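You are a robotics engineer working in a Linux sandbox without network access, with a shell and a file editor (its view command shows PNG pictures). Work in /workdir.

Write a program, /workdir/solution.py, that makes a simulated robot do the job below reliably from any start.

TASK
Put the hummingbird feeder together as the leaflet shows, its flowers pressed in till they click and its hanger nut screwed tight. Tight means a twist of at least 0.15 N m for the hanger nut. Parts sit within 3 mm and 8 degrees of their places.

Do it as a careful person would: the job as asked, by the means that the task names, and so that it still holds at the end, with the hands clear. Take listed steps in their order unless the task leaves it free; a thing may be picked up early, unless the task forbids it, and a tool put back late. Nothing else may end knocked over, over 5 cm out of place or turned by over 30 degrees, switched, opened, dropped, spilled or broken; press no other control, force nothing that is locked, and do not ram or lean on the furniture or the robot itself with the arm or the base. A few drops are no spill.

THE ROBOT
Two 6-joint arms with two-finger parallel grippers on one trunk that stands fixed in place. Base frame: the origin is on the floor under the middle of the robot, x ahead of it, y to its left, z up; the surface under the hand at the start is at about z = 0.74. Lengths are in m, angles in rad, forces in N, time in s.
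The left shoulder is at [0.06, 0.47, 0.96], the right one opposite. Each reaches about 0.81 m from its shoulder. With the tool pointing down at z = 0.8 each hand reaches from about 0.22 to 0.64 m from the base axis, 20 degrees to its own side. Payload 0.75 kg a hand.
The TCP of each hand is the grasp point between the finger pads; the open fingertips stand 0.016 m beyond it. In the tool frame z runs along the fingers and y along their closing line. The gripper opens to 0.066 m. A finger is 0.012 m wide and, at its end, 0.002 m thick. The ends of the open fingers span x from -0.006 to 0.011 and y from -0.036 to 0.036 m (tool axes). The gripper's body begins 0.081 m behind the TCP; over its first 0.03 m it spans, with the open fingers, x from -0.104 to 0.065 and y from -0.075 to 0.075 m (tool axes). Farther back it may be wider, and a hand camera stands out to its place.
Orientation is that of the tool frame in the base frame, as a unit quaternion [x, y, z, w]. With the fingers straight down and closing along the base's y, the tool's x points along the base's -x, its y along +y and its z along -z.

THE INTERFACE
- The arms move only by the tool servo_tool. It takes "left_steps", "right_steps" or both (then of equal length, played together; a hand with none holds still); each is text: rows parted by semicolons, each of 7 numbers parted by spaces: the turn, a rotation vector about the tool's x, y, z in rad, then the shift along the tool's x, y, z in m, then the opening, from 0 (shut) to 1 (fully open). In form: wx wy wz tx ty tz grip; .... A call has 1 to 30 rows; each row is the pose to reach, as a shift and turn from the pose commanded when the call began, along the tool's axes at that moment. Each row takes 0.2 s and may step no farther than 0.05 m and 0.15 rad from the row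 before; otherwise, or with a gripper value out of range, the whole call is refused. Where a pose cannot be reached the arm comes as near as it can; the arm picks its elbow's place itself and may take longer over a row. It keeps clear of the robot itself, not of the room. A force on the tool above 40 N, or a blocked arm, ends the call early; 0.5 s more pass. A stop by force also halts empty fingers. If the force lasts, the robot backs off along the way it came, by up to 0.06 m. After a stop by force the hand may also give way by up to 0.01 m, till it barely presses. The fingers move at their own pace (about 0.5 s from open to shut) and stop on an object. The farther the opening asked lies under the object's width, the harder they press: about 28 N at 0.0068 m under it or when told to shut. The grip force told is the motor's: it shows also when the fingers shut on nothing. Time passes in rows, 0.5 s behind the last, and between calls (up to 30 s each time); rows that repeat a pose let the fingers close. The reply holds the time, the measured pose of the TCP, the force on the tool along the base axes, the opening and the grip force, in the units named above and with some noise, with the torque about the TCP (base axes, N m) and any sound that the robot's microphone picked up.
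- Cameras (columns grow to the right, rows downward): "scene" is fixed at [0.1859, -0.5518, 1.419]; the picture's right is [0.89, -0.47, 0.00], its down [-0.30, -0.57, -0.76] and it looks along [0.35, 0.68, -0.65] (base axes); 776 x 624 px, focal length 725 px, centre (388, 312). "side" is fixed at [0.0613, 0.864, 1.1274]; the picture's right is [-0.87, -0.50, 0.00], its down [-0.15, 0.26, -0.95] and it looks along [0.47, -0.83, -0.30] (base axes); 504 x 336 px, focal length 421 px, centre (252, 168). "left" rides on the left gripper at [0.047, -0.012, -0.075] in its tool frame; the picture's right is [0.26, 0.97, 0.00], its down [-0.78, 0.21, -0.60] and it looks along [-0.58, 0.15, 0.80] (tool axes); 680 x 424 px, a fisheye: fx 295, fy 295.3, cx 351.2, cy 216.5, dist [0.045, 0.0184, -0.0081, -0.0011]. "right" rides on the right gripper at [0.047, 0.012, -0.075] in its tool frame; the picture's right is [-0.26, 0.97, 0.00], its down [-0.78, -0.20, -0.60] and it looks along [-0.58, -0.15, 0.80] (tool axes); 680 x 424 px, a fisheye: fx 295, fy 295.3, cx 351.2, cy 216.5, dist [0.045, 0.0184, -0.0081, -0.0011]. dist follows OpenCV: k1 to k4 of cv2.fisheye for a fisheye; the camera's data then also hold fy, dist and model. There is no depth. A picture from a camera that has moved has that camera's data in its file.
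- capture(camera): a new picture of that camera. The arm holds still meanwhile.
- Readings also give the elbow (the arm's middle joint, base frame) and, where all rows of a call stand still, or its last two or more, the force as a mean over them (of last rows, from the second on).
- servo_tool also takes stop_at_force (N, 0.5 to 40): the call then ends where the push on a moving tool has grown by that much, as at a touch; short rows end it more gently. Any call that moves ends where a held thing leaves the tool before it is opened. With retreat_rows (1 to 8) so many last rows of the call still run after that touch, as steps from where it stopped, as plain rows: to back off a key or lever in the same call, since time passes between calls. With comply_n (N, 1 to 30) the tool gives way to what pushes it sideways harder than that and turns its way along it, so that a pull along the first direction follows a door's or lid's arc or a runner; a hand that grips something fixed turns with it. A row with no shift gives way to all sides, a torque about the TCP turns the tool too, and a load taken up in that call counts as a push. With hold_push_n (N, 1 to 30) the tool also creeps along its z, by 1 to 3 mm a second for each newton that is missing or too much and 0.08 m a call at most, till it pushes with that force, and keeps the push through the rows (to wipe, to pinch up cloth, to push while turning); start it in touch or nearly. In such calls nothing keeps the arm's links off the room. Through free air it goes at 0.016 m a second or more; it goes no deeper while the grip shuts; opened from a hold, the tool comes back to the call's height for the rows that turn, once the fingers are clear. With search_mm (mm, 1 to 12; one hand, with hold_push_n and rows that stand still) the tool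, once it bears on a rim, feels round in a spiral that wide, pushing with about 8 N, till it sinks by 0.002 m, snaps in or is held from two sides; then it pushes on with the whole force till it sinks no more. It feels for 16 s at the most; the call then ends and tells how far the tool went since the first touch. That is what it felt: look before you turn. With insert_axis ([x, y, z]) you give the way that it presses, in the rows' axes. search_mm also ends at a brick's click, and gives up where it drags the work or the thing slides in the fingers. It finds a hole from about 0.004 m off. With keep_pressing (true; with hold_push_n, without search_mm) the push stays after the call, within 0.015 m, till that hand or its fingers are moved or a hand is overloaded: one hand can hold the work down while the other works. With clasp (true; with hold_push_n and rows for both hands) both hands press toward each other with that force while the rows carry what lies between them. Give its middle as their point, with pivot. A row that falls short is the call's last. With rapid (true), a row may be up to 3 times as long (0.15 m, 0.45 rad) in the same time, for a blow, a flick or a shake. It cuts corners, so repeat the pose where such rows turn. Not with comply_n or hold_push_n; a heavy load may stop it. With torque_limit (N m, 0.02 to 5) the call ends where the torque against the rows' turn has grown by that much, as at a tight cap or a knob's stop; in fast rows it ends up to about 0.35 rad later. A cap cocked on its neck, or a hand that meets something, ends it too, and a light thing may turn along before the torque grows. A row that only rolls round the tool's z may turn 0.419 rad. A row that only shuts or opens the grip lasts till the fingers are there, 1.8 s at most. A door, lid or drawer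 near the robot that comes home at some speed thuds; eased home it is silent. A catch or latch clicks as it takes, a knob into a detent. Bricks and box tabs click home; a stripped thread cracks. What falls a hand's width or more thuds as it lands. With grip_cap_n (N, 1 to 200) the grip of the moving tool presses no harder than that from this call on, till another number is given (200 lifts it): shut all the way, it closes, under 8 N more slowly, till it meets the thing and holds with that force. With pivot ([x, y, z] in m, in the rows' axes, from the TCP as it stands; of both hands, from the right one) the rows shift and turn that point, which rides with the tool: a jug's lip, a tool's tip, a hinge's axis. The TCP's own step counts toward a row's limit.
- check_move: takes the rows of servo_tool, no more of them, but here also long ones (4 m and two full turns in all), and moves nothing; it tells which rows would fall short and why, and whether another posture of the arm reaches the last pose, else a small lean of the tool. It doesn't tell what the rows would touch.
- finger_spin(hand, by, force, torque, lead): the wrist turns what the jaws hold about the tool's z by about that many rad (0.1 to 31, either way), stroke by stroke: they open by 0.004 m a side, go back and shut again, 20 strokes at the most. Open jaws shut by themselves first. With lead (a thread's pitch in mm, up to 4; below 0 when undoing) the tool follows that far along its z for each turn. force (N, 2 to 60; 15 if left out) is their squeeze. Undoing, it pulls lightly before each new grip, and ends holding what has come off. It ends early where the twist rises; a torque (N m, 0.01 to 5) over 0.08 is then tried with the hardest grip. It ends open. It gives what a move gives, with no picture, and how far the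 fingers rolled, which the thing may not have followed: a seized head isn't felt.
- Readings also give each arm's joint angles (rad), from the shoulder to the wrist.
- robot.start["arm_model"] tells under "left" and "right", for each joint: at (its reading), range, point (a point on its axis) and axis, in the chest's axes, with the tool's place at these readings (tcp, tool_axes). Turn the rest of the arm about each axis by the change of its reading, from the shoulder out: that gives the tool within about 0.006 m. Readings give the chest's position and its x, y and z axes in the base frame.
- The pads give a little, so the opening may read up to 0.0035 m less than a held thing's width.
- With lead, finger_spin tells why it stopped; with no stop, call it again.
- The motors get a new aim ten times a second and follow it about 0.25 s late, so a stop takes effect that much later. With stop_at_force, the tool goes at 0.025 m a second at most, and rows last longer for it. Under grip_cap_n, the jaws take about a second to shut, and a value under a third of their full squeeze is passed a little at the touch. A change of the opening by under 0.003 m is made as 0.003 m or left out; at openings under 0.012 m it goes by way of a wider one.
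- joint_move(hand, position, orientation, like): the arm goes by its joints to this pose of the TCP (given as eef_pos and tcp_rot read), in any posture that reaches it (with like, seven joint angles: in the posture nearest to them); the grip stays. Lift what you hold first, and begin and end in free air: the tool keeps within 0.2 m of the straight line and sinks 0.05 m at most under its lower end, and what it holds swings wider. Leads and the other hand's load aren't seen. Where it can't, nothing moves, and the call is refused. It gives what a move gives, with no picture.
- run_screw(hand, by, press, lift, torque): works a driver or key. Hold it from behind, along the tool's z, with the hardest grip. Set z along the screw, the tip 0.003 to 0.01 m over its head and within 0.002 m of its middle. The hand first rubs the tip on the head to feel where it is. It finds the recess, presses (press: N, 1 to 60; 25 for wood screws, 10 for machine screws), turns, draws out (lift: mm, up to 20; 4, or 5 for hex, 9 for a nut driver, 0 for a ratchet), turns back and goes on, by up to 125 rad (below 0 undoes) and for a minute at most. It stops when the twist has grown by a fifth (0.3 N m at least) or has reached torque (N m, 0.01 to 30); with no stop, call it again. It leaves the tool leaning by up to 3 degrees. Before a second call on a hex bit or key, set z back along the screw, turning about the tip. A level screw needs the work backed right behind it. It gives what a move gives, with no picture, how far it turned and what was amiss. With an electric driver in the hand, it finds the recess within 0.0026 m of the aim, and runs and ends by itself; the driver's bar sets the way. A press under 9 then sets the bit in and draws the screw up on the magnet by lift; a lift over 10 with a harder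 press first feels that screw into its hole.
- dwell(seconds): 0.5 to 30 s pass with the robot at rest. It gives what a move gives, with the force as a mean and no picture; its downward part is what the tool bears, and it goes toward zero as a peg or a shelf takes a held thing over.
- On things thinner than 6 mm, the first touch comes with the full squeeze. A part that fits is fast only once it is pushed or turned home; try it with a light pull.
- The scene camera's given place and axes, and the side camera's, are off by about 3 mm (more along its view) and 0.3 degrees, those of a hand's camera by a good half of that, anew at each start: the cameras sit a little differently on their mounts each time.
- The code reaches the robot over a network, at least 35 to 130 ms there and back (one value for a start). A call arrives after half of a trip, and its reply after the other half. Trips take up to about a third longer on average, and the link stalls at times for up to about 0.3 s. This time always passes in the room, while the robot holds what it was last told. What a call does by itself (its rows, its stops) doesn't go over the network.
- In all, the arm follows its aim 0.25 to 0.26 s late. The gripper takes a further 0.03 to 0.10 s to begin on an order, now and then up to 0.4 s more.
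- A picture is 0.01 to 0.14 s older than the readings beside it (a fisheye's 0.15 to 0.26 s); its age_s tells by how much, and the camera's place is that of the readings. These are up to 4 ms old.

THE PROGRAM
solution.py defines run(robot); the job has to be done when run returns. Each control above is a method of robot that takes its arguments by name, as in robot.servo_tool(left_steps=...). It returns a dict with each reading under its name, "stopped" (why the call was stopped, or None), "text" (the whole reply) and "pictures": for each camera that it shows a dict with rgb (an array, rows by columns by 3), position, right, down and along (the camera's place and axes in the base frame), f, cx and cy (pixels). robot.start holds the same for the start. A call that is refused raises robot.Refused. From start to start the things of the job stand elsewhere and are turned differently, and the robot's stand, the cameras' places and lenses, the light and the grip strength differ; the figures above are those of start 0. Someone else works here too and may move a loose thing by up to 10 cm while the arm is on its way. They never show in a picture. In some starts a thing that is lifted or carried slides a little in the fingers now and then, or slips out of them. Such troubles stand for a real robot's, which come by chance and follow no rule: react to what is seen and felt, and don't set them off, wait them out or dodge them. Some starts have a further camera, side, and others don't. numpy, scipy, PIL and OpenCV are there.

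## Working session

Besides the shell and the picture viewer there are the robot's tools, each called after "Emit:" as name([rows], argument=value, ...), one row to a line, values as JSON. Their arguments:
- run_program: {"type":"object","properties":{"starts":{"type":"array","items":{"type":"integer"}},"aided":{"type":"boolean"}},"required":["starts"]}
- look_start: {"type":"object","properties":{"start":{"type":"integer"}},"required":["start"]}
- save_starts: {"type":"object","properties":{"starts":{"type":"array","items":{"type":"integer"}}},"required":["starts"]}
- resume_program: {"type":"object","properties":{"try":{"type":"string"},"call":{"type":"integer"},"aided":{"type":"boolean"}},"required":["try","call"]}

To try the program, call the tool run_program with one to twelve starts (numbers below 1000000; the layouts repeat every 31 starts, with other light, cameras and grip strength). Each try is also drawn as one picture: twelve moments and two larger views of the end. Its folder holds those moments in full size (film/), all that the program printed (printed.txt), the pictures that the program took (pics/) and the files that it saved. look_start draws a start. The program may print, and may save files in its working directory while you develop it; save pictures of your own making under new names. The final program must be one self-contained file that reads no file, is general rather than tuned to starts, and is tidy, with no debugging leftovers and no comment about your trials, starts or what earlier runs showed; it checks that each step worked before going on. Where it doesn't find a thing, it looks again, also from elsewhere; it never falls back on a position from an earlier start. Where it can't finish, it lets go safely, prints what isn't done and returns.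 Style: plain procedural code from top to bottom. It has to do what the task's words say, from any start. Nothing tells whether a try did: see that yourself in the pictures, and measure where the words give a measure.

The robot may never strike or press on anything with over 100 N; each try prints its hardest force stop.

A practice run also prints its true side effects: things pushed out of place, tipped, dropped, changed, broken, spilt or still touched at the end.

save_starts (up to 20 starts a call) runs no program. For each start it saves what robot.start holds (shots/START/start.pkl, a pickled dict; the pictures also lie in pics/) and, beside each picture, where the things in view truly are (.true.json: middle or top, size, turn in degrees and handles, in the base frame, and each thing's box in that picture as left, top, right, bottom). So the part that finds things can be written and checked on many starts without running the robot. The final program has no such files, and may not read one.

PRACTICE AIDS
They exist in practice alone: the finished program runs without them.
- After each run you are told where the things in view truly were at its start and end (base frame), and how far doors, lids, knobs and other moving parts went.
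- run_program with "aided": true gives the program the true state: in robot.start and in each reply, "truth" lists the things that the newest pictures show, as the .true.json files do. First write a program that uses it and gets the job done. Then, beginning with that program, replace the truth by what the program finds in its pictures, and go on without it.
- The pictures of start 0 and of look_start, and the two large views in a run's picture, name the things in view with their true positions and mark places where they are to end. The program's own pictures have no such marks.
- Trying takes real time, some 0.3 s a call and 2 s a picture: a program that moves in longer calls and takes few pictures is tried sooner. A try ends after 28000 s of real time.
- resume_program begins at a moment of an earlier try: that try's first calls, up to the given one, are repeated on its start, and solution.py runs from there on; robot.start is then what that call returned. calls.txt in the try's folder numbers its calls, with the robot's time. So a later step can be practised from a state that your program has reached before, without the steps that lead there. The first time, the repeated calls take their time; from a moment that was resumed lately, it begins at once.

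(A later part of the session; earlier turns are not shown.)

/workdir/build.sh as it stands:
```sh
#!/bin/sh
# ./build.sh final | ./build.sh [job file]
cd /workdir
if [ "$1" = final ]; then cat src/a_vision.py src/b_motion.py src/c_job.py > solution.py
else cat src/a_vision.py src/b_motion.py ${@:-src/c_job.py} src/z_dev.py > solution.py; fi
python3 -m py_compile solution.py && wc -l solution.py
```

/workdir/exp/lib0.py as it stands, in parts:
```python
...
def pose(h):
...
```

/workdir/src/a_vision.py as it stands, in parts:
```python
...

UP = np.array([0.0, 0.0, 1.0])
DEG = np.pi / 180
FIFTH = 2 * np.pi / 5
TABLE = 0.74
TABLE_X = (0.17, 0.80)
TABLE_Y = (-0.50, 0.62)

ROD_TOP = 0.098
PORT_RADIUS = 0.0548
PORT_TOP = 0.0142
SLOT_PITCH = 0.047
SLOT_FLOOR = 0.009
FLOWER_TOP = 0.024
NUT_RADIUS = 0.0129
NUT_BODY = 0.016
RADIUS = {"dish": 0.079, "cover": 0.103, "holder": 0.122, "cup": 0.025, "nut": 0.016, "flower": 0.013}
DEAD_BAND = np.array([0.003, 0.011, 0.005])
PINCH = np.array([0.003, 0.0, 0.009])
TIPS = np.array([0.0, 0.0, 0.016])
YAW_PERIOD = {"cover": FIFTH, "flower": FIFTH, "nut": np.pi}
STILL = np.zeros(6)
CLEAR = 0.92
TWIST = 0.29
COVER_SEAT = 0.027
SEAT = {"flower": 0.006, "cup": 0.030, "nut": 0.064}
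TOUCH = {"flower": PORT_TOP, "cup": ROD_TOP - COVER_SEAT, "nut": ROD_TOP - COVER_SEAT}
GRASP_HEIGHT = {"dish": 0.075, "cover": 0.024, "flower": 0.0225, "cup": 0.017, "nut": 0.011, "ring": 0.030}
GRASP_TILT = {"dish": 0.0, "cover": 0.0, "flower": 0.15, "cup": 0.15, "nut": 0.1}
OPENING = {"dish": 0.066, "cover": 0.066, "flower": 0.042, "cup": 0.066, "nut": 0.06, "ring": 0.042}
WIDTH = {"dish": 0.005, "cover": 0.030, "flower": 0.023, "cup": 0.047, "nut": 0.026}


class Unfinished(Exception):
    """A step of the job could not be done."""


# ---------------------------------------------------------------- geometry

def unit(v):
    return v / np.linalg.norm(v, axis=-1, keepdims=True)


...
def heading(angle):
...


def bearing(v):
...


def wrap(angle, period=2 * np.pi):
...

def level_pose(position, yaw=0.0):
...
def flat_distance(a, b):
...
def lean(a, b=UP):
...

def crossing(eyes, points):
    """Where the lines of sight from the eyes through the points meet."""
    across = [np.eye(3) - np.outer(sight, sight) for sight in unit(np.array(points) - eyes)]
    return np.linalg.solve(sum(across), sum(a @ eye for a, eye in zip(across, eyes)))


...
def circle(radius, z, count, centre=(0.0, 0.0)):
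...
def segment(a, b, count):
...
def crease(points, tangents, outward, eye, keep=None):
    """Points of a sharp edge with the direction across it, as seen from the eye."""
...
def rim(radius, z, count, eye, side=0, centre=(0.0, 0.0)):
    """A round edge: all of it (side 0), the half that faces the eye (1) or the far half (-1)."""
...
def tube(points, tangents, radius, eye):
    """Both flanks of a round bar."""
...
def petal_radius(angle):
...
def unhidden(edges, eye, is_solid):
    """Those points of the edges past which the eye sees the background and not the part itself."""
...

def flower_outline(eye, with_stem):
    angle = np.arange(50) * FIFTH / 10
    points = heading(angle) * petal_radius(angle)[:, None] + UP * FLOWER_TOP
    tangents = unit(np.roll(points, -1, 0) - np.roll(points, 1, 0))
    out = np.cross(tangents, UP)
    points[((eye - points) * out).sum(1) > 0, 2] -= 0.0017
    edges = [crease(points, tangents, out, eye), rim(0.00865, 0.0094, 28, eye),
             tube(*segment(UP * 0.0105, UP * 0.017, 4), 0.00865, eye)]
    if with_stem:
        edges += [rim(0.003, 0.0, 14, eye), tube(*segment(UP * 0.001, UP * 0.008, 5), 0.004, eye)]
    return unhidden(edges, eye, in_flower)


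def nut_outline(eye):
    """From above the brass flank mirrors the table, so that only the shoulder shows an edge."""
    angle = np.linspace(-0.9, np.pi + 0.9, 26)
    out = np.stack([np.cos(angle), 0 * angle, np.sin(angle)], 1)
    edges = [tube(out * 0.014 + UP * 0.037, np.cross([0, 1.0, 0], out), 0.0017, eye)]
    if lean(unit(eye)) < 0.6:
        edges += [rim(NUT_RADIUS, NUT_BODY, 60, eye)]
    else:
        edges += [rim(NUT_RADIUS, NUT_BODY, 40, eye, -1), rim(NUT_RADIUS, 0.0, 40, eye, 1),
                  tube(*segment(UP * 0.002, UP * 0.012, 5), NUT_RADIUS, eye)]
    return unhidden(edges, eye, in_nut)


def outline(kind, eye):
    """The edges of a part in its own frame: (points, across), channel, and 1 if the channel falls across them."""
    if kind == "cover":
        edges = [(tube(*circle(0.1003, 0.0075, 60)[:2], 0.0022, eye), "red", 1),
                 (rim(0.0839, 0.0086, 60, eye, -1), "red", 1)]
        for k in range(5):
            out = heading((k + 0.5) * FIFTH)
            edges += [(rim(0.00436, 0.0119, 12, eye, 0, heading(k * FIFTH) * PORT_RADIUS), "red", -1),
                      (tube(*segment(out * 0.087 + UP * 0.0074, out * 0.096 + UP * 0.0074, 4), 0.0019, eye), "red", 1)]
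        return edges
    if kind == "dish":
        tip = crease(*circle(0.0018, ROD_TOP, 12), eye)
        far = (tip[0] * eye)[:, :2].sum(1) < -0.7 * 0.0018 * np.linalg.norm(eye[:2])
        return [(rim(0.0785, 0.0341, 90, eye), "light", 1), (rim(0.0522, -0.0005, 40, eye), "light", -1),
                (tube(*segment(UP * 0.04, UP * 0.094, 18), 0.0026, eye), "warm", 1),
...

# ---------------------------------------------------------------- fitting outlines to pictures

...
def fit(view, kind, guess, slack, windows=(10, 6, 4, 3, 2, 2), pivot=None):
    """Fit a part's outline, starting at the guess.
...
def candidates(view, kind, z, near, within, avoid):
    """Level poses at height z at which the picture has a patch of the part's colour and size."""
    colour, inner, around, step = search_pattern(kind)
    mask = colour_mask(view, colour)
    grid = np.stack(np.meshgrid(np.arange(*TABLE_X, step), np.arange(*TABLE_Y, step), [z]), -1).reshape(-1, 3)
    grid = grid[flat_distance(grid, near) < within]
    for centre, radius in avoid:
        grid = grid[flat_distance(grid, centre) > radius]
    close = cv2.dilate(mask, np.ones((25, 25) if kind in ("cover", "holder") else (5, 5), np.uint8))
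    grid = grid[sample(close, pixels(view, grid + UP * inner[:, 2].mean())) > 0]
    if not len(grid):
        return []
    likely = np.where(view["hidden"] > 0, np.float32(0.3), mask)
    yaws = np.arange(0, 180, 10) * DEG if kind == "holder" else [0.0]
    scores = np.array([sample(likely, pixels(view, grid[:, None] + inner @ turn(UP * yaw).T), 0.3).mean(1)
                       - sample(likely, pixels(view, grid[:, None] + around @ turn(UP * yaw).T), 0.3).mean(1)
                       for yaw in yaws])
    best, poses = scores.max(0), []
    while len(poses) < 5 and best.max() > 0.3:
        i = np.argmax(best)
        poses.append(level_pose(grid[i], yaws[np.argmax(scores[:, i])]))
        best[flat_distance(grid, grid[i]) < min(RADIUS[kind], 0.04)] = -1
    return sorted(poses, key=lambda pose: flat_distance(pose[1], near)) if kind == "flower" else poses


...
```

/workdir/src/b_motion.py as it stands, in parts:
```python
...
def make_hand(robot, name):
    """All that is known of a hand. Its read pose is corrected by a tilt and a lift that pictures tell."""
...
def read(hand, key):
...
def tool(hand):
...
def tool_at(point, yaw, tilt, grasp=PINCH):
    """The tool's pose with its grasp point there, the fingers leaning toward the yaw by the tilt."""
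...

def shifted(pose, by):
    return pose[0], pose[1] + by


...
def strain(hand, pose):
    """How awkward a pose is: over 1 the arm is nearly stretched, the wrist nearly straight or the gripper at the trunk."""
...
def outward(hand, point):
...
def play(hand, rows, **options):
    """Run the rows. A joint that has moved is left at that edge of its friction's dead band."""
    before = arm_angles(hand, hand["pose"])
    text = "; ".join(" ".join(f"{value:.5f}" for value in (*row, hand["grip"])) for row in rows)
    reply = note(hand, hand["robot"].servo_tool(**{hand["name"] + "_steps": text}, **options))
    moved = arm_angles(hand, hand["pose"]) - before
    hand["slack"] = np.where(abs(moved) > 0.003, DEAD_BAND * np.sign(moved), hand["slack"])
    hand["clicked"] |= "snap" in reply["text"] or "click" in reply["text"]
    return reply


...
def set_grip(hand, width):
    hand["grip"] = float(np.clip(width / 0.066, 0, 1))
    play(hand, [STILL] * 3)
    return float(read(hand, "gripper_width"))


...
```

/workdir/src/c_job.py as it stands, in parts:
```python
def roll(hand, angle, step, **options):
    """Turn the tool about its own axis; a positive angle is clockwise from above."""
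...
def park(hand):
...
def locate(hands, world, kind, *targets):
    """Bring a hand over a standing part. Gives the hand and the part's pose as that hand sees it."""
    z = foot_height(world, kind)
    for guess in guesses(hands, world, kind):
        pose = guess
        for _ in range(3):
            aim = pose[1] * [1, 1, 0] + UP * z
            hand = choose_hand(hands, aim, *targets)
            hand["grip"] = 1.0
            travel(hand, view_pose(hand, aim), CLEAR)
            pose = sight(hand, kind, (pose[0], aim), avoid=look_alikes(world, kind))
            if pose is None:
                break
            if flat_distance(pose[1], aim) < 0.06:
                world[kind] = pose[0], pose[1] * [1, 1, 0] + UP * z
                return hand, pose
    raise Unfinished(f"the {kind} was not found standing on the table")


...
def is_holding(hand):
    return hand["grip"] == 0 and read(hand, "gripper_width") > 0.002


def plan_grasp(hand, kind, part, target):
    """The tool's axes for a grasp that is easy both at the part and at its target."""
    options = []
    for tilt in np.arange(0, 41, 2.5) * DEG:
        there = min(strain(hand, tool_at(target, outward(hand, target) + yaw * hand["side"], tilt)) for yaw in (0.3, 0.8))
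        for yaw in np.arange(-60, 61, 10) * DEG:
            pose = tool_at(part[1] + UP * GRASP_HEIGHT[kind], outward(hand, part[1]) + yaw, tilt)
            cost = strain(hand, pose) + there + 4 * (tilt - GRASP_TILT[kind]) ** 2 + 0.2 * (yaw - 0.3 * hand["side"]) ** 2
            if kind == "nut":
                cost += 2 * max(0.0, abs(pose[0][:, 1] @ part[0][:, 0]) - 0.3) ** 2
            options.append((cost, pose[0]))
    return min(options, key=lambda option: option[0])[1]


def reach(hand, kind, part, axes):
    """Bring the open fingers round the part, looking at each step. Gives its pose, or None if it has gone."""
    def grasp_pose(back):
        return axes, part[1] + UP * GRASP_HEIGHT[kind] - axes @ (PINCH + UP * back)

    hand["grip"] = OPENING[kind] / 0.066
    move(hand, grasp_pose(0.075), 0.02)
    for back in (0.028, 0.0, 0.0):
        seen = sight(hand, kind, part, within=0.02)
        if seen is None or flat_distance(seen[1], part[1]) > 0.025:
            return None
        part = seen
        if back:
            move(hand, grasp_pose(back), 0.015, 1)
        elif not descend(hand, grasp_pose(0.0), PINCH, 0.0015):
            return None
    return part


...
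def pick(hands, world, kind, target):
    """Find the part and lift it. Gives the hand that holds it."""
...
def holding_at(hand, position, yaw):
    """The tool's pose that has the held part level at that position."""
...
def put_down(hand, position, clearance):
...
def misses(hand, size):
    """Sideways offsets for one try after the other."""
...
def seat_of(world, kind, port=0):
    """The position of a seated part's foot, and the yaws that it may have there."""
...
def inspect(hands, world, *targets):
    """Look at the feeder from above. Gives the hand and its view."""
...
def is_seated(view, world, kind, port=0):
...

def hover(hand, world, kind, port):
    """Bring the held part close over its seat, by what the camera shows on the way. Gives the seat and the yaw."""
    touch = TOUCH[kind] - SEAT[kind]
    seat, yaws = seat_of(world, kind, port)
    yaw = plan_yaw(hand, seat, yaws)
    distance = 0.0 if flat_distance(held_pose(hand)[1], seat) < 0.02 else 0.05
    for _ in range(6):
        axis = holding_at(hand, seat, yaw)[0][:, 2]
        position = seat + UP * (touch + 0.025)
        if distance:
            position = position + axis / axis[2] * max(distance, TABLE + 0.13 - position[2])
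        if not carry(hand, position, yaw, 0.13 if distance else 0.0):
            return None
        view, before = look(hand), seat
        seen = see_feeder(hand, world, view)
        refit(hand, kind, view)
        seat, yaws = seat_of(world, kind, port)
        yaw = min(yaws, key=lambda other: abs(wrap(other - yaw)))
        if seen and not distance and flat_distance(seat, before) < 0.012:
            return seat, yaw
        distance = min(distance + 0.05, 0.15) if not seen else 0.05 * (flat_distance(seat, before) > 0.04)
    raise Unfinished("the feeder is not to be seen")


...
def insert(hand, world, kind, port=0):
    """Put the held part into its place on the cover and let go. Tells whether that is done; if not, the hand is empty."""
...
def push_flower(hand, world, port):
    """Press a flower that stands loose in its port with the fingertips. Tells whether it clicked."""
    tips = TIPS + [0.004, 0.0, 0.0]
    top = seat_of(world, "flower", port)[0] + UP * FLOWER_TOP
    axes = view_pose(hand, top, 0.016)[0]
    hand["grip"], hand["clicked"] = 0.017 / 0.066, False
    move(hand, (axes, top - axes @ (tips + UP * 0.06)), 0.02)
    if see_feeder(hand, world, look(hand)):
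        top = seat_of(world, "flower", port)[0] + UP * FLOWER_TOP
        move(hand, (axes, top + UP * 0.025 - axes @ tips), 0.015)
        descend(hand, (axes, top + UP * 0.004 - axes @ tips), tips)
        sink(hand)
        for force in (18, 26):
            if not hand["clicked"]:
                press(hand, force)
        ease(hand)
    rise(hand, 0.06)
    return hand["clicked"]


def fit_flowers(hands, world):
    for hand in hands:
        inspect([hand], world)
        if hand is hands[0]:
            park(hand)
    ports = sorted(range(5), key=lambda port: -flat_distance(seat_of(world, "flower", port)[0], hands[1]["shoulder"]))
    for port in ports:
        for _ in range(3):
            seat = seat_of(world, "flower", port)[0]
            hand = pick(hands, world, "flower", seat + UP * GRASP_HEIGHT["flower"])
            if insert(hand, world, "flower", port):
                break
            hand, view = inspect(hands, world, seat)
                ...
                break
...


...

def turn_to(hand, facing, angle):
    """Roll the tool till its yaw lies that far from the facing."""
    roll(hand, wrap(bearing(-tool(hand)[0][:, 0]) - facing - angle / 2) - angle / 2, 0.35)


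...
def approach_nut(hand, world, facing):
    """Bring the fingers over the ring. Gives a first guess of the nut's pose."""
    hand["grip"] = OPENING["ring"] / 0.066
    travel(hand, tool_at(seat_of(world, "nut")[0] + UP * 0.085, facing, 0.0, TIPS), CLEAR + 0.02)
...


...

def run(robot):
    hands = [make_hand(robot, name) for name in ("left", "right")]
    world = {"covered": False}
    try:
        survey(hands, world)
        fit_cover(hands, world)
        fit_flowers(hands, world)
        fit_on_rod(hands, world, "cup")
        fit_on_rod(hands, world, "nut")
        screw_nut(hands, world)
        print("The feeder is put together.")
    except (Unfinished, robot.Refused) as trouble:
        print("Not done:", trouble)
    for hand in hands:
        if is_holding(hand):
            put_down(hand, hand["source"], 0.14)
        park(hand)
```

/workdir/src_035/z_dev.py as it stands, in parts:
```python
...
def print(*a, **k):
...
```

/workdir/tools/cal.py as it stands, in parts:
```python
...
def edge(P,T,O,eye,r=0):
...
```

```bash
cd /workdir; python3 - <<'EOF'
s=open('src/c_job.py').read()
a=s.index('def fit_flowers'); b=s.index('def turn_to')
s=s[:a]+'''def fit_flower(hands, world, port):
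    for _ in range(3):
        seat = seat_of(world, "flower", port)[0]
        hand = pick(hands, world, "flower", seat + UP * GRASP_HEIGHT["flower"])
        if insert(hand, world, "flower", port):
            return
        if are_seated(hands, world, "flower", [port]):
            for _ in range(3):
                if push_flower(inspect(hands, world, seat)[0], world, port):
                    return
            break
    raise Unfinished("a flower has not clicked into its port")


def fit_flowers(hands, world):
    """Each hand first looks at the cover, which tells it how it is tilted. The far ports are filled first."""
    left, right = hands
    inspect([left], world)
    park(left)
    inspect([right], world)
    for port in sorted(range(5), key=lambda port: -flat_distance(seat_of(world, "flower", port)[0], right["shoulder"])):
        fit_flower(hands, world, port)
    if not are_seated(hands, world, "flower", range(5)):
        raise Unfinished("not all flowers show in their ports")


def fit_on_rod(hands, world, kind):
    for _ in range(3):
        hand = pick(hands, world, kind, seat_of(world, kind)[0] + UP * GRASP_HEIGHT[kind])
        if insert(hand, world, kind) or are_seated(hands, world, kind, [0]):
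            return
    raise Unfinished(f"the {kind} is not on the rod")


def fit_cup(hands, world):
    fit_on_rod(hands, world, "cup")


def fit_nut(hands, world):
    fit_on_rod(hands, world, "nut")


'''+s[b:]
a=s.index('def hover')
s=s[:a]+'''def are_seated(hands, world, kind, ports):
    """Tells whether such a part shows at each of these seats, to the nearer hand or else to the other one."""
    for hand in sorted(hands, key=lambda hand: flat_distance(world["cover"][1], hand["shoulder"])):
        park(hands[hand is hands[0]])
        view = inspect([hand], world)[1]
        ports = [port for port in ports if not is_seated(view, world, kind, port)]
        if not ports:
            break
    return not ports


'''+s[a:]
a=s.index('def run(robot)')
s=s[:a]+'''def run(robot):
    hands = [make_hand(robot, name) for name in ("left", "right")]
    world = {"covered": False}
    to_do = [("finding the parts", survey), ("fitting the cover", fit_cover), ("pressing the flowers in", fit_flowers),
             ("fitting the moat cup", fit_cup), ("setting the nut on the rod", fit_nut), ("tightening it", screw_nut)]
    try:
        while to_do:
            to_do[0][1](hands, world)
            to_do.pop(0)
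        print("The feeder is put together.")
    except (Unfinished, robot.Refused) as trouble:
        print(f"Stopped: {trouble}. Not done: {', '.join(name for name, _ in to_do)}.")
    for hand in hands:
        if is_holding(hand):
            put_down(hand, hand["source"], 0.14)
    for hand in hands:
        park(hand)
'''
open('src/c_job.py','w').write(s)
EOF
cat src/a_vision.py src/b_motion.py src/c_job.py | awk 'length>120 {print NR": "$0}'
```

```text
229:     body = (z > NUT_BODY - 0.001) & (np.hypot(x, y) < np.interp(z, [NUT_BODY, 0.02, 0.023, 0.024], [NUT_RADIUS, 0.004, 0.004, 0]))
289:                 edges.append((crease(*segment(middle - along + UP * z, middle + along + UP * z, count), o, eye), "warm", 1))
301:             (-0.02046, 0.0052, -0.04), (-0.0016, 0.0001, 0.0132), (0.00905, 0.00285, 0.0138), (0.0144, 0.01325, -0.012)))
392:     around = [[u, v, 0.009] for u in x for v in (-0.048, 0.048)] + [[u, v, 0.009] for u in (-0.14, 0.14) for v in (-0.015, 0, 0.015)]
448:     hand = {"robot": robot, "name": name, "side": 1 if name == "left" else -1, "grip": 1.0, "tilt": np.zeros(3), "lift": 0.0,
496:     """How awkward a pose is: over 1 the arm is nearly stretched, the wrist nearly straight or the gripper at the trunk."""
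603:     result = fit(own, "fingers", level_pose(np.zeros(3)), (0.003, 0.003, 0.0015, 0.002), (16, 12, 8, 5, 3, 2, 2), own["eye"])
759:     grid = np.stack(np.meshgrid(np.arange(0.325, 0.46, 0.005), np.arange(-0.01, 0.25, 0.005), [TABLE]), -1).reshape(-1, 3)
773:         there = min(strain(hand, tool_at(target, outward(hand, target) + yaw * hand["side"], tilt)) for yaw in (0.3, 0.8))
776:             cost = strain(hand, pose) + there + 4 * (tilt - GRASP_TILT[kind]) ** 2 + 0.2 * (yaw - 0.3 * hand["side"]) ** 2
855:         return strain(hand, pose) + 0.3 * wrap(bearing(-pose[0][:, 0]) - outward(hand, position) - 0.4 * hand["side"]) ** 2
937:         yaw = min(np.arange(0, 360, 2) * DEG, key=lambda yaw: abs(wrap(bearing(-holding_at(left, seat, yaw)[0][:, 0]) - facing)))
1043:     """Put the held part into its place on the cover and let go. Tells whether that is done; if not, the hand is empty."""
```

```bash
cd /workdir; python3 - <<'EOF'
def sub(path, a, b):
    s=open(path).read(); assert s.count(a)==1,(path,a,s.count(a)); open(path,'w').write(s.replace(a,b))
A,B,C='src/a_vision.py','src/b_motion.py','src/c_job.py'
s=open(A).read()
a=s.index('UP = np.array'); b=s.index('class Unfinished')
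s=s[:a]+'''UP = np.array([0.0, 0.0, 1.0])
DEG = np.pi / 180
FIFTH = 2 * np.pi / 5

# The table, and the height at which the hands cross it.
TABLE = 0.74
TABLE_X = (0.17, 0.80)
TABLE_Y = (-0.50, 0.62)
CLEAR = 0.92

# The sizes of the parts.
ROD_TOP = 0.098
PORT_RADIUS = 0.0548
PORT_TOP = 0.0142
SLOT_PITCH = 0.047
SLOT_FLOOR = 0.009
FLOWER_TOP = 0.024
NUT_RADIUS = 0.0129
NUT_BODY = 0.016
RADIUS = {"dish": 0.079, "cover": 0.103, "holder": 0.122, "cup": 0.025, "nut": 0.016, "flower": 0.013}
YAW_PERIOD = {"cover": FIFTH, "flower": FIFTH, "nut": np.pi}

# The cover's height on the dish. Over the cover: where a part is seated, and where it touches if it misses.
COVER_SEAT = 0.027
SEAT = {"flower": 0.006, "cup": 0.030, "nut": 0.064}
TOUCH = {"flower": PORT_TOP, "cup": ROD_TOP - COVER_SEAT, "nut": ROD_TOP - COVER_SEAT}

# How the parts are gripped, and the twist that tightens the nut (N m).
GRASP_HEIGHT = {"dish": 0.075, "cover": 0.024, "flower": 0.0225, "cup": 0.017, "nut": 0.011, "ring": 0.030}
GRASP_TILT = {"dish": 0.0, "cover": 0.0, "flower": 0.15, "cup": 0.15, "nut": 0.1}
OPEN = 0.066
OPENING = {"dish": OPEN, "cover": OPEN, "flower": 0.042, "cup": OPEN, "nut": 0.06, "ring": 0.042}
WIDTH = {"dish": 0.005, "cover": 0.030, "flower": 0.023, "cup": 0.047, "nut": 0.026}
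TWIST = 0.29

# The arms: half the friction's dead band in the three big joints, points of the tool, a row that stands still.
DEAD_BAND = np.array([0.003, 0.011, 0.005])
PINCH = np.array([0.003, 0.0, 0.009])
TIPS = np.array([0.0, 0.0, 0.016])
STILL = np.zeros(6)


'''+s[b:]
open(A,'w').write(s)
sub(A,'''    body = (z > NUT_BODY - 0.001) & (np.hypot(x, y) < np.interp(z, [NUT_BODY, 0.02, 0.023, 0.024], [NUT_RADIUS, 0.004, 0.004, 0]))
''','''    width = np.interp(z, [NUT_BODY, 0.02, 0.023, 0.024], [NUT_RADIUS, 0.004, 0.004, 0])
    body = (z > NUT_BODY - 0.001) & (np.hypot(x, y) < width)
''')
# split outline() into one function a part
s=open(A).read()
a=s.index('def flower_outline'); b=s.index('# ---------------------------------------------------------------- fitting outlines')
s=s[:a]+'''def flower_outline(eye, with_stem):
    angle = np.arange(50) * FIFTH / 10
    points = heading(angle) * petal_radius(angle)[:, None] + UP * FLOWER_TOP
    tangents = unit(np.roll(points, -1, 0) - np.roll(points, 1, 0))
    out = np.cross(tangents, UP)
    points[((eye - points) * out).sum(1) > 0, 2] -= 0.0017
    edges = [crease(points, tangents, out, eye), rim(0.00865, 0.0094, 28, eye),
             tube(*segment(UP * 0.0105, UP * 0.017, 4), 0.00865, eye)]
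    if with_stem:
        edges += [rim(0.003, 0.0, 14, eye), tube(*segment(UP * 0.001, UP * 0.008, 5), 0.004, eye)]
    return [(unhidden(edges, eye, in_flower), "petal", 1), (rim(0.00135, 0.0169, 8, eye), "light", -1)]


def nut_outline(eye):
    """From above the brass flank mirrors the table, so that only the shoulder shows an edge."""
    angle = np.linspace(-0.9, np.pi + 0.9, 26)
    out = np.stack([np.cos(angle), 0 * angle, np.sin(angle)], 1)
    edges = [tube(out * 0.014 + UP * 0.037, np.cross([0, 1.0, 0], out), 0.0017, eye)]
    if lean(unit(eye)) < 0.6:
        edges += [rim(NUT_RADIUS, NUT_BODY, 60, eye)]
    else:
        edges += [rim(NUT_RADIUS, NUT_BODY, 40, eye, -1), rim(NUT_RADIUS, 0.0, 40, eye, 1),
                  tube(*segment(UP * 0.002, UP * 0.012, 5), NUT_RADIUS, eye)]
    return [(unhidden(edges, eye, in_nut), "yellow", 1)]


def cover_outline(eye):
    edges = [(tube(*circle(0.1003, 0.0075, 60)[:2], 0.0022, eye), "red", 1),
             (rim(0.0839, 0.0086, 60, eye, -1), "red", 1)]
    for k in range(5):
        out = heading((k + 0.5) * FIFTH)
        edges += [(rim(0.00436, 0.0119, 12, eye, 0, heading(k * FIFTH) * PORT_RADIUS), "red", -1),
                  (tube(*segment(out * 0.087 + UP * 0.0074, out * 0.096 + UP * 0.0074, 4), 0.0019, eye), "red", 1)]
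    return edges


def dish_outline(eye):
    tip = crease(*circle(0.0018, ROD_TOP, 12), eye)
    far = (tip[0] * eye)[:, :2].sum(1) < -0.7 * 0.0018 * np.linalg.norm(eye[:2])
    return [(rim(0.0785, 0.0341, 90, eye), "light", 1), (rim(0.0522, -0.0005, 40, eye), "light", -1),
            (tube(*segment(UP * 0.04, UP * 0.094, 18), 0.0026, eye), "warm", 1),
            ((tip[0][far], tip[1][far]), "warm", 1)]


def cup_outline(eye):
    return [(rim(0.0245, 0.026, 40, eye, -1), "red", 1), (rim(0.0219, 0.026, 40, eye), "r", -1),
            (rim(0.0233, 0.0033, 40, eye, 1), "red", 1),
            (tube(*segment(UP * 0.006, UP * 0.014, 3), 0.0237, eye), "red", 1),
            (tube(*segment(UP * 0.015, UP * 0.024, 3), 0.0242, eye), "red", 1),
            (rim(0.00784, 0.028, 16, eye), "r", 1), (rim(0.00322, 0.028, 10, eye), "r", -1)]


def holder_outline(eye):
    edges = []
    for axis, half, count in ((heading(0), 0.025, 10), (heading(np.pi / 2), 0.119, 36)):
        for out in (axis, -axis):
            middle, along = out * (0.144 - half), np.cross(UP, out) * half
            foot, top = (crease(*segment(middle - along + UP * z, middle + along + UP * z, count), out, eye)
                         for z in (0.0, 0.018))
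            facing = (eye - middle) @ out
            edges.append((foot if facing > 0 else top, "warm", 1))
            if facing > 0.03:
                edges.append((top, "r", 1))
    return edges


def fingers_outline(eye):
    corners = np.array([[-0.02046, 0.0382, -0.04], [-0.0016, 0.0331, 0.0132],
                        [0.00905, 0.03585, 0.0138], [0.0144, 0.04625, -0.012]])
    edges = []
    for side in (1, -1):
        a, b, c, d = corners * [1, side, 1]
        edges += [(crease(*segment(a, b, 24), [0, -side, 0], eye), "light", -1),
                  (crease(*segment(c, d, 16), [0, side, 1], eye), "light", -1)]
    return edges


def outline(kind, eye):
    """The edges of a part in its own frame: (points, across), channel, and 1 if the channel falls across them."""
    if kind in ("flower", "free flower"):
        return flower_outline(eye, with_stem=kind == "free flower")
    return {"nut": nut_outline, "cover": cover_outline, "dish": dish_outline, "cup": cup_outline,
            "holder": holder_outline, "fingers": fingers_outline}[kind](eye)


'''+s[b:]
open(A,'w').write(s)
sub(A,'''    around = [[u, v, 0.009] for u in x for v in (-0.048, 0.048)] + [[u, v, 0.009] for u in (-0.14, 0.14) for v in (-0.015, 0, 0.015)]
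    return "brass", np.array(inner), np.array(around), 0.008
''','''    sides = [[u, v, 0.009] for u in x for v in (-0.048, 0.048)]
    ends = [[u, v, 0.009] for u in (-0.14, 0.14) for v in (-0.015, 0, 0.015)]
    return "brass", np.array(inner), np.array(sides + ends), 0.008
''')
sub(B,'''    hand = {"robot": robot, "name": name, "side": 1 if name == "left" else -1, "grip": 1.0, "tilt": np.zeros(3), "lift": 0.0,
            "slack": np.zeros(3), "clicked": False}
''','''    hand = {"robot": robot, "name": name, "side": 1 if name == "left" else -1, "opening": OPEN,
            "tilt": np.zeros(3), "lift": 0.0, "slack": np.zeros(3), "clicked": False}
''')
sub(B,'''"""How awkward a pose is: over 1 the arm is nearly stretched, the wrist nearly straight or the gripper at the trunk."""''',
 '''"""How awkward a pose is: over 1 the arm is stretched, the wrist straight or the gripper close to the trunk."""''')
sub(B,'''    result = fit(own, "fingers", level_pose(np.zeros(3)), (0.003, 0.003, 0.0015, 0.002), (16, 12, 8, 5, 3, 2, 2), own["eye"])
''','''    slack = (0.003, 0.003, 0.0015, 0.002)
    result = fit(own, "fingers", level_pose(np.zeros(3)), slack, (16, 12, 8, 5, 3, 2, 2), own["eye"])
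''')
sub(B,'(*row, hand["grip"])','(*row, hand["opening"] / OPEN)')
sub(B,'''    hand["grip"] = float(np.clip(width / 0.066, 0, 1))
''','''    hand["opening"] = width
''')
sub(B,'''def shifted(pose, by):''','''def yaw_of(pose):
    """The yaw of a tool's pose, as tool_at takes it."""
    return bearing(-pose[0][:, 0])


def shifted(pose, by):''')
s=open(C).read()
s=s.replace('hand["grip"] = 1.0','hand["opening"] = OPEN').replace('hand["grip"] == 0','hand["opening"] == 0')
s=s.replace('hand["grip"] = OPENING[kind] / 0.066','hand["opening"] = OPENING[kind]').replace('hand["grip"] = OPENING["ring"] / 0.066','hand["opening"] = OPENING["ring"]')
s=s.replace('hand["grip"], hand["clicked"] = 0.017 / 0.066, False','hand["opening"], hand["clicked"] = 0.017, False').replace('0.066','OPEN')
s=s.replace('bearing(-tool(hand)[0][:, 0])','yaw_of(tool(hand))').replace('bearing(-pose[0][:, 0])','yaw_of(pose)').replace('bearing(-holding_at(left, seat, yaw)[0][:, 0])','yaw_of(holding_at(left, seat, yaw))')
open(C,'w').write(s)
sub(C,'''    grid = np.stack(np.meshgrid(np.arange(0.325, 0.46, 0.005), np.arange(-0.01, 0.25, 0.005), [TABLE]), -1).reshape(-1, 3)
''','''    grid = level_grid((0.325, 0.46), (-0.01, 0.25), TABLE, 0.005)
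''')
sub(A,'''    grid = np.stack(np.meshgrid(np.arange(*TABLE_X, step), np.arange(*TABLE_Y, step), [z]), -1).reshape(-1, 3)
''','''    grid = level_grid(TABLE_X, TABLE_Y, z, step)
''')
sub(A,'''def crossing(''','''def level_grid(x_range, y_range, z, step):
    return np.stack(np.meshgrid(np.arange(*x_range, step), np.arange(*y_range, step), [z]), -1).reshape(-1, 3)


def crossing(''')
sub(C,'''    options = []
    for tilt in np.arange(0, 41, 2.5) * DEG:
        there = min(strain(hand, tool_at(target, outward(hand, target) + yaw * hand["side"], tilt)) for yaw in (0.3, 0.8))
''','''    options, side = [], hand["side"]
    for tilt in np.arange(0, 41, 2.5) * DEG:
        there = min(strain(hand, tool_at(target, outward(hand, target) + yaw * side, tilt)) for yaw in (0.3, 0.8))
''')
sub(C,'0.2 * (yaw - 0.3 * hand["side"]) ** 2','0.2 * (yaw - 0.3 * side) ** 2')
sub(C,'''        yaw = min(np.arange(0, 360, 2) * DEG, key=lambda yaw: abs(wrap(yaw_of(holding_at(left, seat, yaw)) - facing)))
''','''        yaw = facing - yaw_of(holding_at(left, seat, 0.0))
''')
sub(C,'''"""Put the held part into its place on the cover and let go. Tells whether that is done; if not, the hand is empty."""''',
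 '''"""Put the held part into its place on the cover and let go. Tells whether it was felt or heard to go home."""''')
sub(C,'''    for hand in sorted(hands, key=lambda hand: flat_distance(world["cover"][1], hand["shoulder"])):
        park(hands[hand is hands[0]])
''','''    near, far = sorted(hands, key=lambda hand: flat_distance(world["cover"][1], hand["shoulder"]))
    for hand, other in ((near, far), (far, near)):
        park(other)
''')
EOF
grep -n '"grip"\|0\.066' src/*.py | grep -v z_dev; cat src/a_vision.py src/b_motion.py src/c_job.py | awk 'length>120 {print NR": "$0}'
cat > tools/same_outline.py <<'EOF'
import numpy as np
o={};n={}
exec(open('src_035/a_vision.py').read(),o); exec(open('src/a_vision.py').read(),n)
rng=np.random.default_rng(0)
for k in ('flower','free flower','nut','cover','dish','cup','holder','fingers'):
    m=0
    for _ in range(20):
        eye=rng.normal(size=3)*0.15; eye[2]=abs(eye[2])+.05
        a,b=o['outline'](k,eye),n['outline'](k,eye); assert len(a)==len(b)
        for x,y in zip(a,b):
            assert x[1:]==y[1:]
            if len(x[0][0]): m=max(m,abs(x[0][0]-y[0][0]).max(),abs(x[0][1]-y[0][1]).max())
    print(k,m)
EOF
python3 tools/same_outline.py
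```

```text
src/a_vision.py:45:OPEN = 0.066
flower 0
free flower 0
nut 0
cover 0
dish 0
cup 0
holder 0
fingers 3.885780586188048e-16
```

```bash
cd /workdir; ./build.sh; python3 -m pyflakes solution.py 2>&1 | head
```

```text
1369 solution.py
python3.13: No module named pyflakes
```

Emit:
run_program(starts=[18,19], aided=true)

```text
start 18: the program ran to its end; ended at 543 s after 371 calls; force stops 0; side effects: none; picture: runs/036_start18/film.png
truly, at the start (base frame, m): feeder dish middle [0.524, 0.061, 0.789], turned -78.0 degrees; feeder cover middle [0.464, 0.345, 0.755], turned -109.0 degrees; ant moat cup middle [0.581, -0.11, 0.754], turned -105.0 degrees; flower port middle [0.375, -0.024, 0.761], turned -88.0 degrees; flower port middle [0.377, -0.071, 0.761], turned -88.0 degrees; flower port middle [0.378, -0.118, 0.761], turned -88.0 degrees; flower port middle [0.379, -0.165, 0.761], turned -88.0 degrees; flower port middle [0.38, -0.212, 0.761], turned -88.0 degrees; hanger nut middle [0.561, -0.189, 0.766], turned -55.0 degrees; flower holder middle [0.378, -0.118, 0.749], turned -88.0 degrees
truly, at the end (base frame, m): feeder dish middle [0.28, 0.129, 0.789], turned -56.0 degrees; feeder cover middle [0.28, 0.13, 0.782], turned -138.0 degrees; ant moat cup middle [0.581, -0.11, 0.754], turned -105.0 degrees; flower port middle [0.307, 0.176, 0.784], turned -67.0 degrees; flower port middle [0.244, 0.17, 0.784], turned 3.0 degrees; flower port middle [0.317, 0.145, 0.788], turned -162.0 degrees; flower port middle [0.333, 0.118, 0.784], turned 5.0 degrees; flower port middle [0.231, 0.108, 0.784], turned 5.0 degrees; hanger nut middle [0.561, -0.189, 0.766], turned -55.0 degrees; flower holder middle [0.376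, -0.116, 0.749], turned -89.0 degrees
#339  reach flower tilt 15 FAILED sc 0.38 0.25
#345  reach flower tilt 15 FAILED sc 0.32 0.26
#353  reach flower tilt 15 FAILED sc 0.35 0.30
#361  reach flower tilt 15 FAILED sc 0.34 0.35
#367  reach flower tilt 15 FAILED sc 0.39
Stopped: the flower could not be picked up. Not done: pressing the flowers in, fitting the moat cup, setting the nut on the rod, tightening it.
END rel 1 dish -56

start 19: the program ran to its end; ended at 789 s after 554 calls; force stops 0; side effects: none; picture: runs/036_start19/film.png
truly, at the start (base frame, m): feeder dish middle [0.532, 0.069, 0.789], turned -74.0 degrees; feeder cover middle [0.472, 0.297, 0.755], turned -83.0 degrees; ant moat cup middle [0.64, -0.123, 0.754], turned -72.0 degrees; flower port middle [0.423, -0.094, 0.761], turned -119.0 degrees; flower port middle [0.4, -0.135, 0.761], turned -119.0 degrees; flower port middle [0.378, -0.176, 0.761], turned -119.0 degrees; flower port middle [0.355, -0.217, 0.761], turned -119.0 degrees; flower port middle [0.332, -0.258, 0.761], turned -119.0 degrees; hanger nut middle [0.578, -0.203, 0.766], turned -83.0 degrees; flower holder middle [0.378, -0.176, 0.749], turned -119.0 degrees
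truly, at the end (base frame, m): feeder dish middle [0.319, 0.032, 0.789], turned -88.0 degrees; feeder cover middle [0.319, 0.031, 0.782], turned -118.0 degrees; ant moat cup middle [0.319, 0.032, 0.811], turned -84.0 degrees; flower port middle [0.328, 0.085, 0.784], turned -45.0 degrees; flower port middle [0.372, 0.039, 0.784], turned -46.0 degrees; flower port middle [0.271, 0.057, 0.784], turned -48.0 degrees; flower port middle [0.342, -0.017, 0.784], turned -116.0 degrees; flower port middle [0.28, -0.006, 0.784], turned -117.0 degrees; hanger nut middle [0.319, 0.032, 0.852], turned -138.0 degrees; flower holder middle [0.374, -0.178, 0.749], turned -119.0 degrees
#20  reach dish tilt 17 FAILED sc 0.04
PROBE start rel -44 dish -87
PROBE  0.36/-44/-87 0.46/-45/-87 0.45/-47/-87 0.51/-49/-87
The feeder is put together.
END rel -50 dish -88
```

```bash
cd /workdir; cut -c1-250 runs/036_start18/dev.txt
```

```text
#8 locate holder right [ 377.2 -109.5  741.9] sc 0.63 true [ 378. -118.  740.] tilt0 lift 0.0 tilt [0. 0.]
== state survey at call 8
#13 locate dish left [526.8  69.8 740. ] sc 0.94 true [524.  61. 740.] tilt0 lift 2.1 tilt [ 3.1 -1.7]
#36  reach dish tilt 18 [ 2.9 -1.   9.6] sc 0.82
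#39  refit dish w4.7 True d[ 2.9  0.6 -0.7] rot[-0.3  0.4  0.1] sc 0.55 / cover 
#53 locate dish left [321.1 126.9 740. ] sc 0.93 true [318. 120. 740.] tilt0 lift 0.6 tilt [ 2.8 -2. ]
#59 locate cover left [465.7 349.  740. ] sc 0.93 true [464. 345. 740.] tilt0 lift 2.5 tilt [ 3.  -2.3]
#69  reach cover tilt 0 [ 3.4 -0.2  7.8] sc 0.77
#72  refit cover w28.5 True d[-0.4  0.2 -0.3] rot[ 0.2 -0.5  3. ] sc 0.73 / cover 0.73
#78  refit cover w28.5 True d[-0.4  0.2 -0.3] rot[ 0.3 -0.6  3.1] sc 0.68 / cover 0.68
#78  hover est [  3.7   4.4 105.4] tilt 1.6 true [  3.8   4.7 102. ] tilt 1 ERR cover [-0.1 -0.3  3.4]
#89  lowered cover True end [-2.2 -0.1  0.3]
== state fit_cover at call 93
#96 locate cover left [317.5 130.3 767. ] sc 0.90 true [315. 123. 767.] tilt0 lift 2.4 tilt [ 3.1 -1.7]
#99 locate cover right [314.7 128.5 767. ] sc 0.83 true [315. 123. 767.] tilt0 lift -2.8 tilt [-1.7  1.5]
#102 locate flower left [380.3 -15.9 747.1] sc 0.90 true [375. -24. 749.] tilt0 lift 2.4 tilt [ 3.1 -1.7]
#111  reach flower tilt 10 [ 3.3 -1.3  8.2] sc 0.77
#114  refit flower w22.2 True d[-0.5 -0.4  0.1] rot[-0.5  0.1 -3.3] sc 0.77 / cover 
#117  refit flower w22.2 True d[-0.4 -0.5  0. ] rot[-0.7  0.1 -3.9] sc 0.61 / cover 0.75
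#119  refit flower w22.2 True d[-0.7  0.1  0.1] rot[-0.2  0.  -1.5] sc 0.66 / cover 0.66
#119  hover est [ 1.6  0.2 31. ] tilt 0.8 true [ 1.3 -1.2 30. ] tilt 5 ERR flower [0.4 1.4 1. ]
#127  lowered flower True end [-0.1  1.2  0.4]
   [128 servo_tool] heard: snap
#135 locate flower left [379.7 -64.2 747.8] sc 0.84 0.20 true [375. -69. 749.] tilt0 lift 1.5 tilt [ 2.6 -1.7]
#146  reach flower tilt 20 [3.8 0.9 9. ] sc 0.53
#149  refit flower w21.8 True d[ 1.1  0.5 -0.7] rot[-0.3  0.1 -0.7] sc 0.73 / cover 
#152  refit flower w21.8 True d[ 1.3  0.5 -0.7] rot[-0.4  0.  -1.1] sc 0.70 / cover 0.72
#154  refit flower w21.8 True d[ 1.2  0.5 -0.7] rot[-0.7  0.1 -2. ] sc 0.77 / cover 0.63
#154  hover est [-0.7 -4.7 30. ] tilt 1.1 true [-0.8 -5.3 31. ] tilt 0 ERR flower [ 0.1  0.6 -1. ]
#159  lowered flower True end [ 0.1  1.2 -0.5]
   [160 servo_tool] heard: snap
#167 locate flower left [ 379.6 -109.7  746.2] sc 0.82 true [ 377. -115.  749.] tilt0 lift 1.5 tilt [ 1.4 -1.3]
#175  reach flower tilt 28 [ 3.5 -0.1  9.2] sc 0.61
#178  refit flower w23.0 True d[ 0.2 -0.2 -0. ] rot[ 0.2 -0.   0.3] sc 0.66 / cover 
#181  refit flower w23.0 True d[ 0.4 -0.2 -0.1] rot[0.2 0.  0.2] sc 0.75 / cover 0.73
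#183  refit flower w23.0 True d[ 0.5 -0.3 -0.1] rot[0.2 0.  0. ] sc 0.69 / cover 0.57
#183  hover est [-1.5  2.3 32.6] tilt 0.3 true [-1.3  2.  32. ] tilt 2 ERR flower [-0.2  0.3  0.6]
#189  lowered flower False end [ 1.1 -0.   8.1]
#194  refit flower w23.0 True d[ 0.5 -0.3 -0.1] rot[ 0.   0.  -0.3] sc 0.70 / cover 0.55
#194  hover est [ 0.6 -1.8 33.7] tilt 0.3 true [-0.3 -2.1 33. ] tilt 2 ERR flower [0.9 0.3 0.7]
#200  lowered flower False end [-0.1  2.1  7.7]
   [201 servo_tool] the left tool went since the first touch: [-0.0096, -0.0039, -0.0007]
#207  refit flower w23.0 True d[ 1.1 -0.4 -0.4] rot[0.5 0.1 0.8] sc 0.70 / cover 0.58
#209  refit flower w23.0 True d[ 1.3 -0.4 -0.5] rot[-1.4  0.1 -2.7] sc 0.71 / cover 0.57
#209  hover est [ 4.5  0.3 35. ] tilt 0.1 true [ 1.3 -0.7 33. ] tilt 6 ERR flower [3.2 1.  2. ]
#214  lowered flower False end [ 1.1 -0.1  8.5]
   [215 servo_tool] the left tool went since the first touch: [-0.0012, 0.0043, -0.0069] | stopped in row 5 (left hand): it sank and bears again, or is held from two sides; the commanded pose is now the measured one
#223 locate cover left [287.2 134.6 767. ] sc 0.81 true [285. 127. 767.] tilt0 lift 2.9 tilt [ 2.9 -1.5]
   seated? flower 0 False 0.23
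#226 locate cover right [284.2 132.3 767. ] sc 0.80 true [285. 127. 767.] tilt0 lift -2.3 tilt [-1.6  1.7]
   seated? flower 0 False 0.31
#228 locate flower right [ 376.  -160.3  746.3] sc 0.16 0.91 0.22 true [ 378. -162.  749.] tilt0 lift -2.3 tilt [-1.6  1.7]
#239  reach flower tilt 28 [ 2.  -0.2  8.1] sc 0.58 0.13 0.17
#242  refit flower w22.6 True d[ 1.1 -0.4 -0.7] rot[-0.2  0.  -0.3] sc 0.68 / cover 
#245  refit flower w22.6 True d[ 1.3 -0.4 -0.7] rot[-0.4  0.1 -0.6] sc 0.70 / cover 0.65
#247  refit flower w22.6 True d[ 1.2 -0.4 -0.6] rot[-0.2  0.1 -0.2] sc 0.61 / cover 0.44
#247  hover est [ 0.4 -2.5 30.2] tilt 0.4 true [ 2. -1. 30.] tilt 1 ERR flower [-1.5 -1.4  0.2]
#254  lowered flower False end [2.3 0.5 6.5]
#259  refit flower w22.6 True d[ 1.3 -0.3 -0.6] rot[-0.1  0.   0. ] sc 0.59 / cover 0.49
#259  hover est [ 3.3  0.2 35.6] tilt 0.3 true [ 3.7  2.1 35. ] tilt 0 ERR flower [-0.4 -1.9  0.6]
#267  lowered flower False end [3.  0.2 6.3]
   [268 servo_tool] the right tool went since the first touch: [0.0003, -0.0012, -0.0079] | heard: snap | stopped in row 5 (right hand): it sank and bears again, or is held from two sides; the commanded pose is now the measured one
#275 locate flower right [ 378.1 -208.3  742.3] sc 0.05 0.91 true [ 380. -210.  749.] tilt0 lift -6.6 tilt [-1.7  1.4]
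#283  reach flower tilt 0 [ 2.3 -0.4  8.5] sc 0.69
#286  refit flower w21.8 True d[-1.  -0.3 -0.2] rot[-0.   0.  -0.3] sc 0.57 / cover 
   [288 servo_tool] right hand out of reach, approached as far as the arm can: row 14 (row 14: the arm is stretched; short by 0.004 m and 0.017 rad)
#289  refit flower w21.8 True d[ 1.   1.1 -3.3] rot[-3.7  1.9 -3.1] sc 0.61 / cover 0.77
#291  refit flower w21.8 True d[ 1.1  1.1 -3.3] rot[-4.3  2.5 -3.2] sc 0.72 / cover 0.61
#291  hover est [ 3.3 -3.7 41.8] tilt 0.2 true [ 3.8 -4.6 38. ] tilt 5 ERR flower [-0.6  0.8  3.8]
#294  lowered flower False end [1.9 0.5 9.5]
#299  refit flower w21.5 True d[-1.6 -0.4 -0.1] rot[ 0.  -0.  -0.2] sc 0.73 / cover 0.63
#299  hover est [ 3.6  2.7 29.3] tilt 4.7 true [ 1.1  1.6 29. ] tilt 5 ERR flower [2.5 1.1 0.3]
   [301 servo_tool] right hand out of reach, approached as far as the arm can: row 1 (row 1: joint 2 at its end (1 is at the shoulder); short by 0.008 m and 0.017 rad)
   [303 servo_tool] right hand out of reach, approached as far as the arm can: row 1 (row 1: joint 2 at its end (1 is at the shoulder); short by 0.009 m and 0.017 rad)
   [305 servo_tool] right hand out of reach, approached as far as the arm can: row 1 (row 1: joint 2 at its end (1 is at the shoulder); short by 0.013 m and 0.017 rad)
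   [306 servo_tool] right hand out of reach, approached as far as the arm can: row 2 (row 2: joint 2 at its end (1 is at the shoulder); short by 0.007 m and 0.0 rad)
   [307 servo_tool] right hand out of reach, approached as far as the arm can: row 1 (row 1: joint 2 at its end (1 is at the shoulder); short by 0.008 m and 0.017 rad)
#309  lowered flower False end [-6.5 -0.   6.1]
   [310 servo_tool] right hand out of reach, approached as far as the arm can: row 5 (row 5: joint 2 at its end (1 is at the shoulder); short by 0.0 m and 0.0 rad) | the right tool went since the first touch: [-0.0007, -0.0001, -0.0005]
   [312 servo_tool] right hand out of reach, approached as far as the arm can: row 6 (row 6: joint 2 at its end (1 is at the shoulder); short by 0.0 m and 0.0 rad)
   [313 servo_tool] right hand out of reach, approached as far as the arm can: row 1 (row 1: joint 2 at its end (1 is at the shoulder); short by 0.005 m and 0.0 rad)
   [315 servo_tool] right hand out of reach, approached as far as the arm can: row 1 (row 1: joint 2 at its end (1 is at the shoulder); short by 0.01 m and 0.017 rad)
#316  refit flower w21.1 True d[ 0.9  0.4 -5.1] rot[-1.2 -0.4 -3.8] sc 0.76 / cover 0.71
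#316  hover est [-4.9  2.5 33.2] tilt 1.7 true [-5.9  3.4 30. ] tilt 2 ERR flower [ 1.  -0.9  3.2]
   [318 servo_tool] right hand out of reach, approached as far as the arm can: row 1 (row 1: joint 2 at its end (1 is at the shoulder); short by 0.008 m and 0.017 rad)
   [321 servo_tool] right hand out of reach, approached as far as the arm can: row 1 (row 1: joint 2 at its end (1 is at the shoulder); short by 0.004 m and 0.0 rad)
   [324 servo_tool] heard: snap
#325  lowered flower True end [-2.7  0.2  1.2]
   [330 servo_tool] right hand out of reach, approached as far as the arm can: row 3 (row 3: joint 2 at its end (1 is at the shoulder); short by 0.005 m and 0.0 rad)
   [331 servo_tool] right hand out of reach, approached as far as the arm can: row 2 (row 2: joint 2 at its end (1 is at the shoulder); short by 0.021 m and 0.0 rad)
#337 locate flower right [ 554.5 -190.   744.3] sc 0.54 true [333. 118. 772.] tilt0 lift -3.2 tilt [-1.3  1.7]
#339  reach flower tilt 15 FAILED sc 0.38 0.25
#343 locate flower right [ 554.1 -190.4  746.7] sc 0.43 0.27 true [333. 118. 772.] tilt0 lift -3.2 tilt [-1.3  1.7]
#345  reach flower tilt 15 FAILED sc 0.32 0.26
#349 locate flower right [ 554.5 -190.5  746.6] sc 0.47 true [333. 118. 772.] tilt0 lift -3.2 tilt [-1.3  1.7]
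#353  reach flower tilt 15 FAILED sc 0.35 0.30
#357 locate flower right [ 554.2 -190.4  744.8] sc 0.45 0.22 true [333. 118. 772.] tilt0 lift -3.2 tilt [-1.3  1.7]
#361  reach flower tilt 15 FAILED sc 0.34 0.35
#365 locate flower right [ 554.8 -190.   744.6] sc 0.39 true [333. 118. 772.] tilt0 lift -3.2 tilt [-1.3  1.7]
#367  reach flower tilt 15 FAILED sc 0.39
Stopped: the flower could not be picked up. Not done: pressing the flowers in, fitting the moat cup, setting the nut on the rod, tightening it.
END rel 1 dish -56
```

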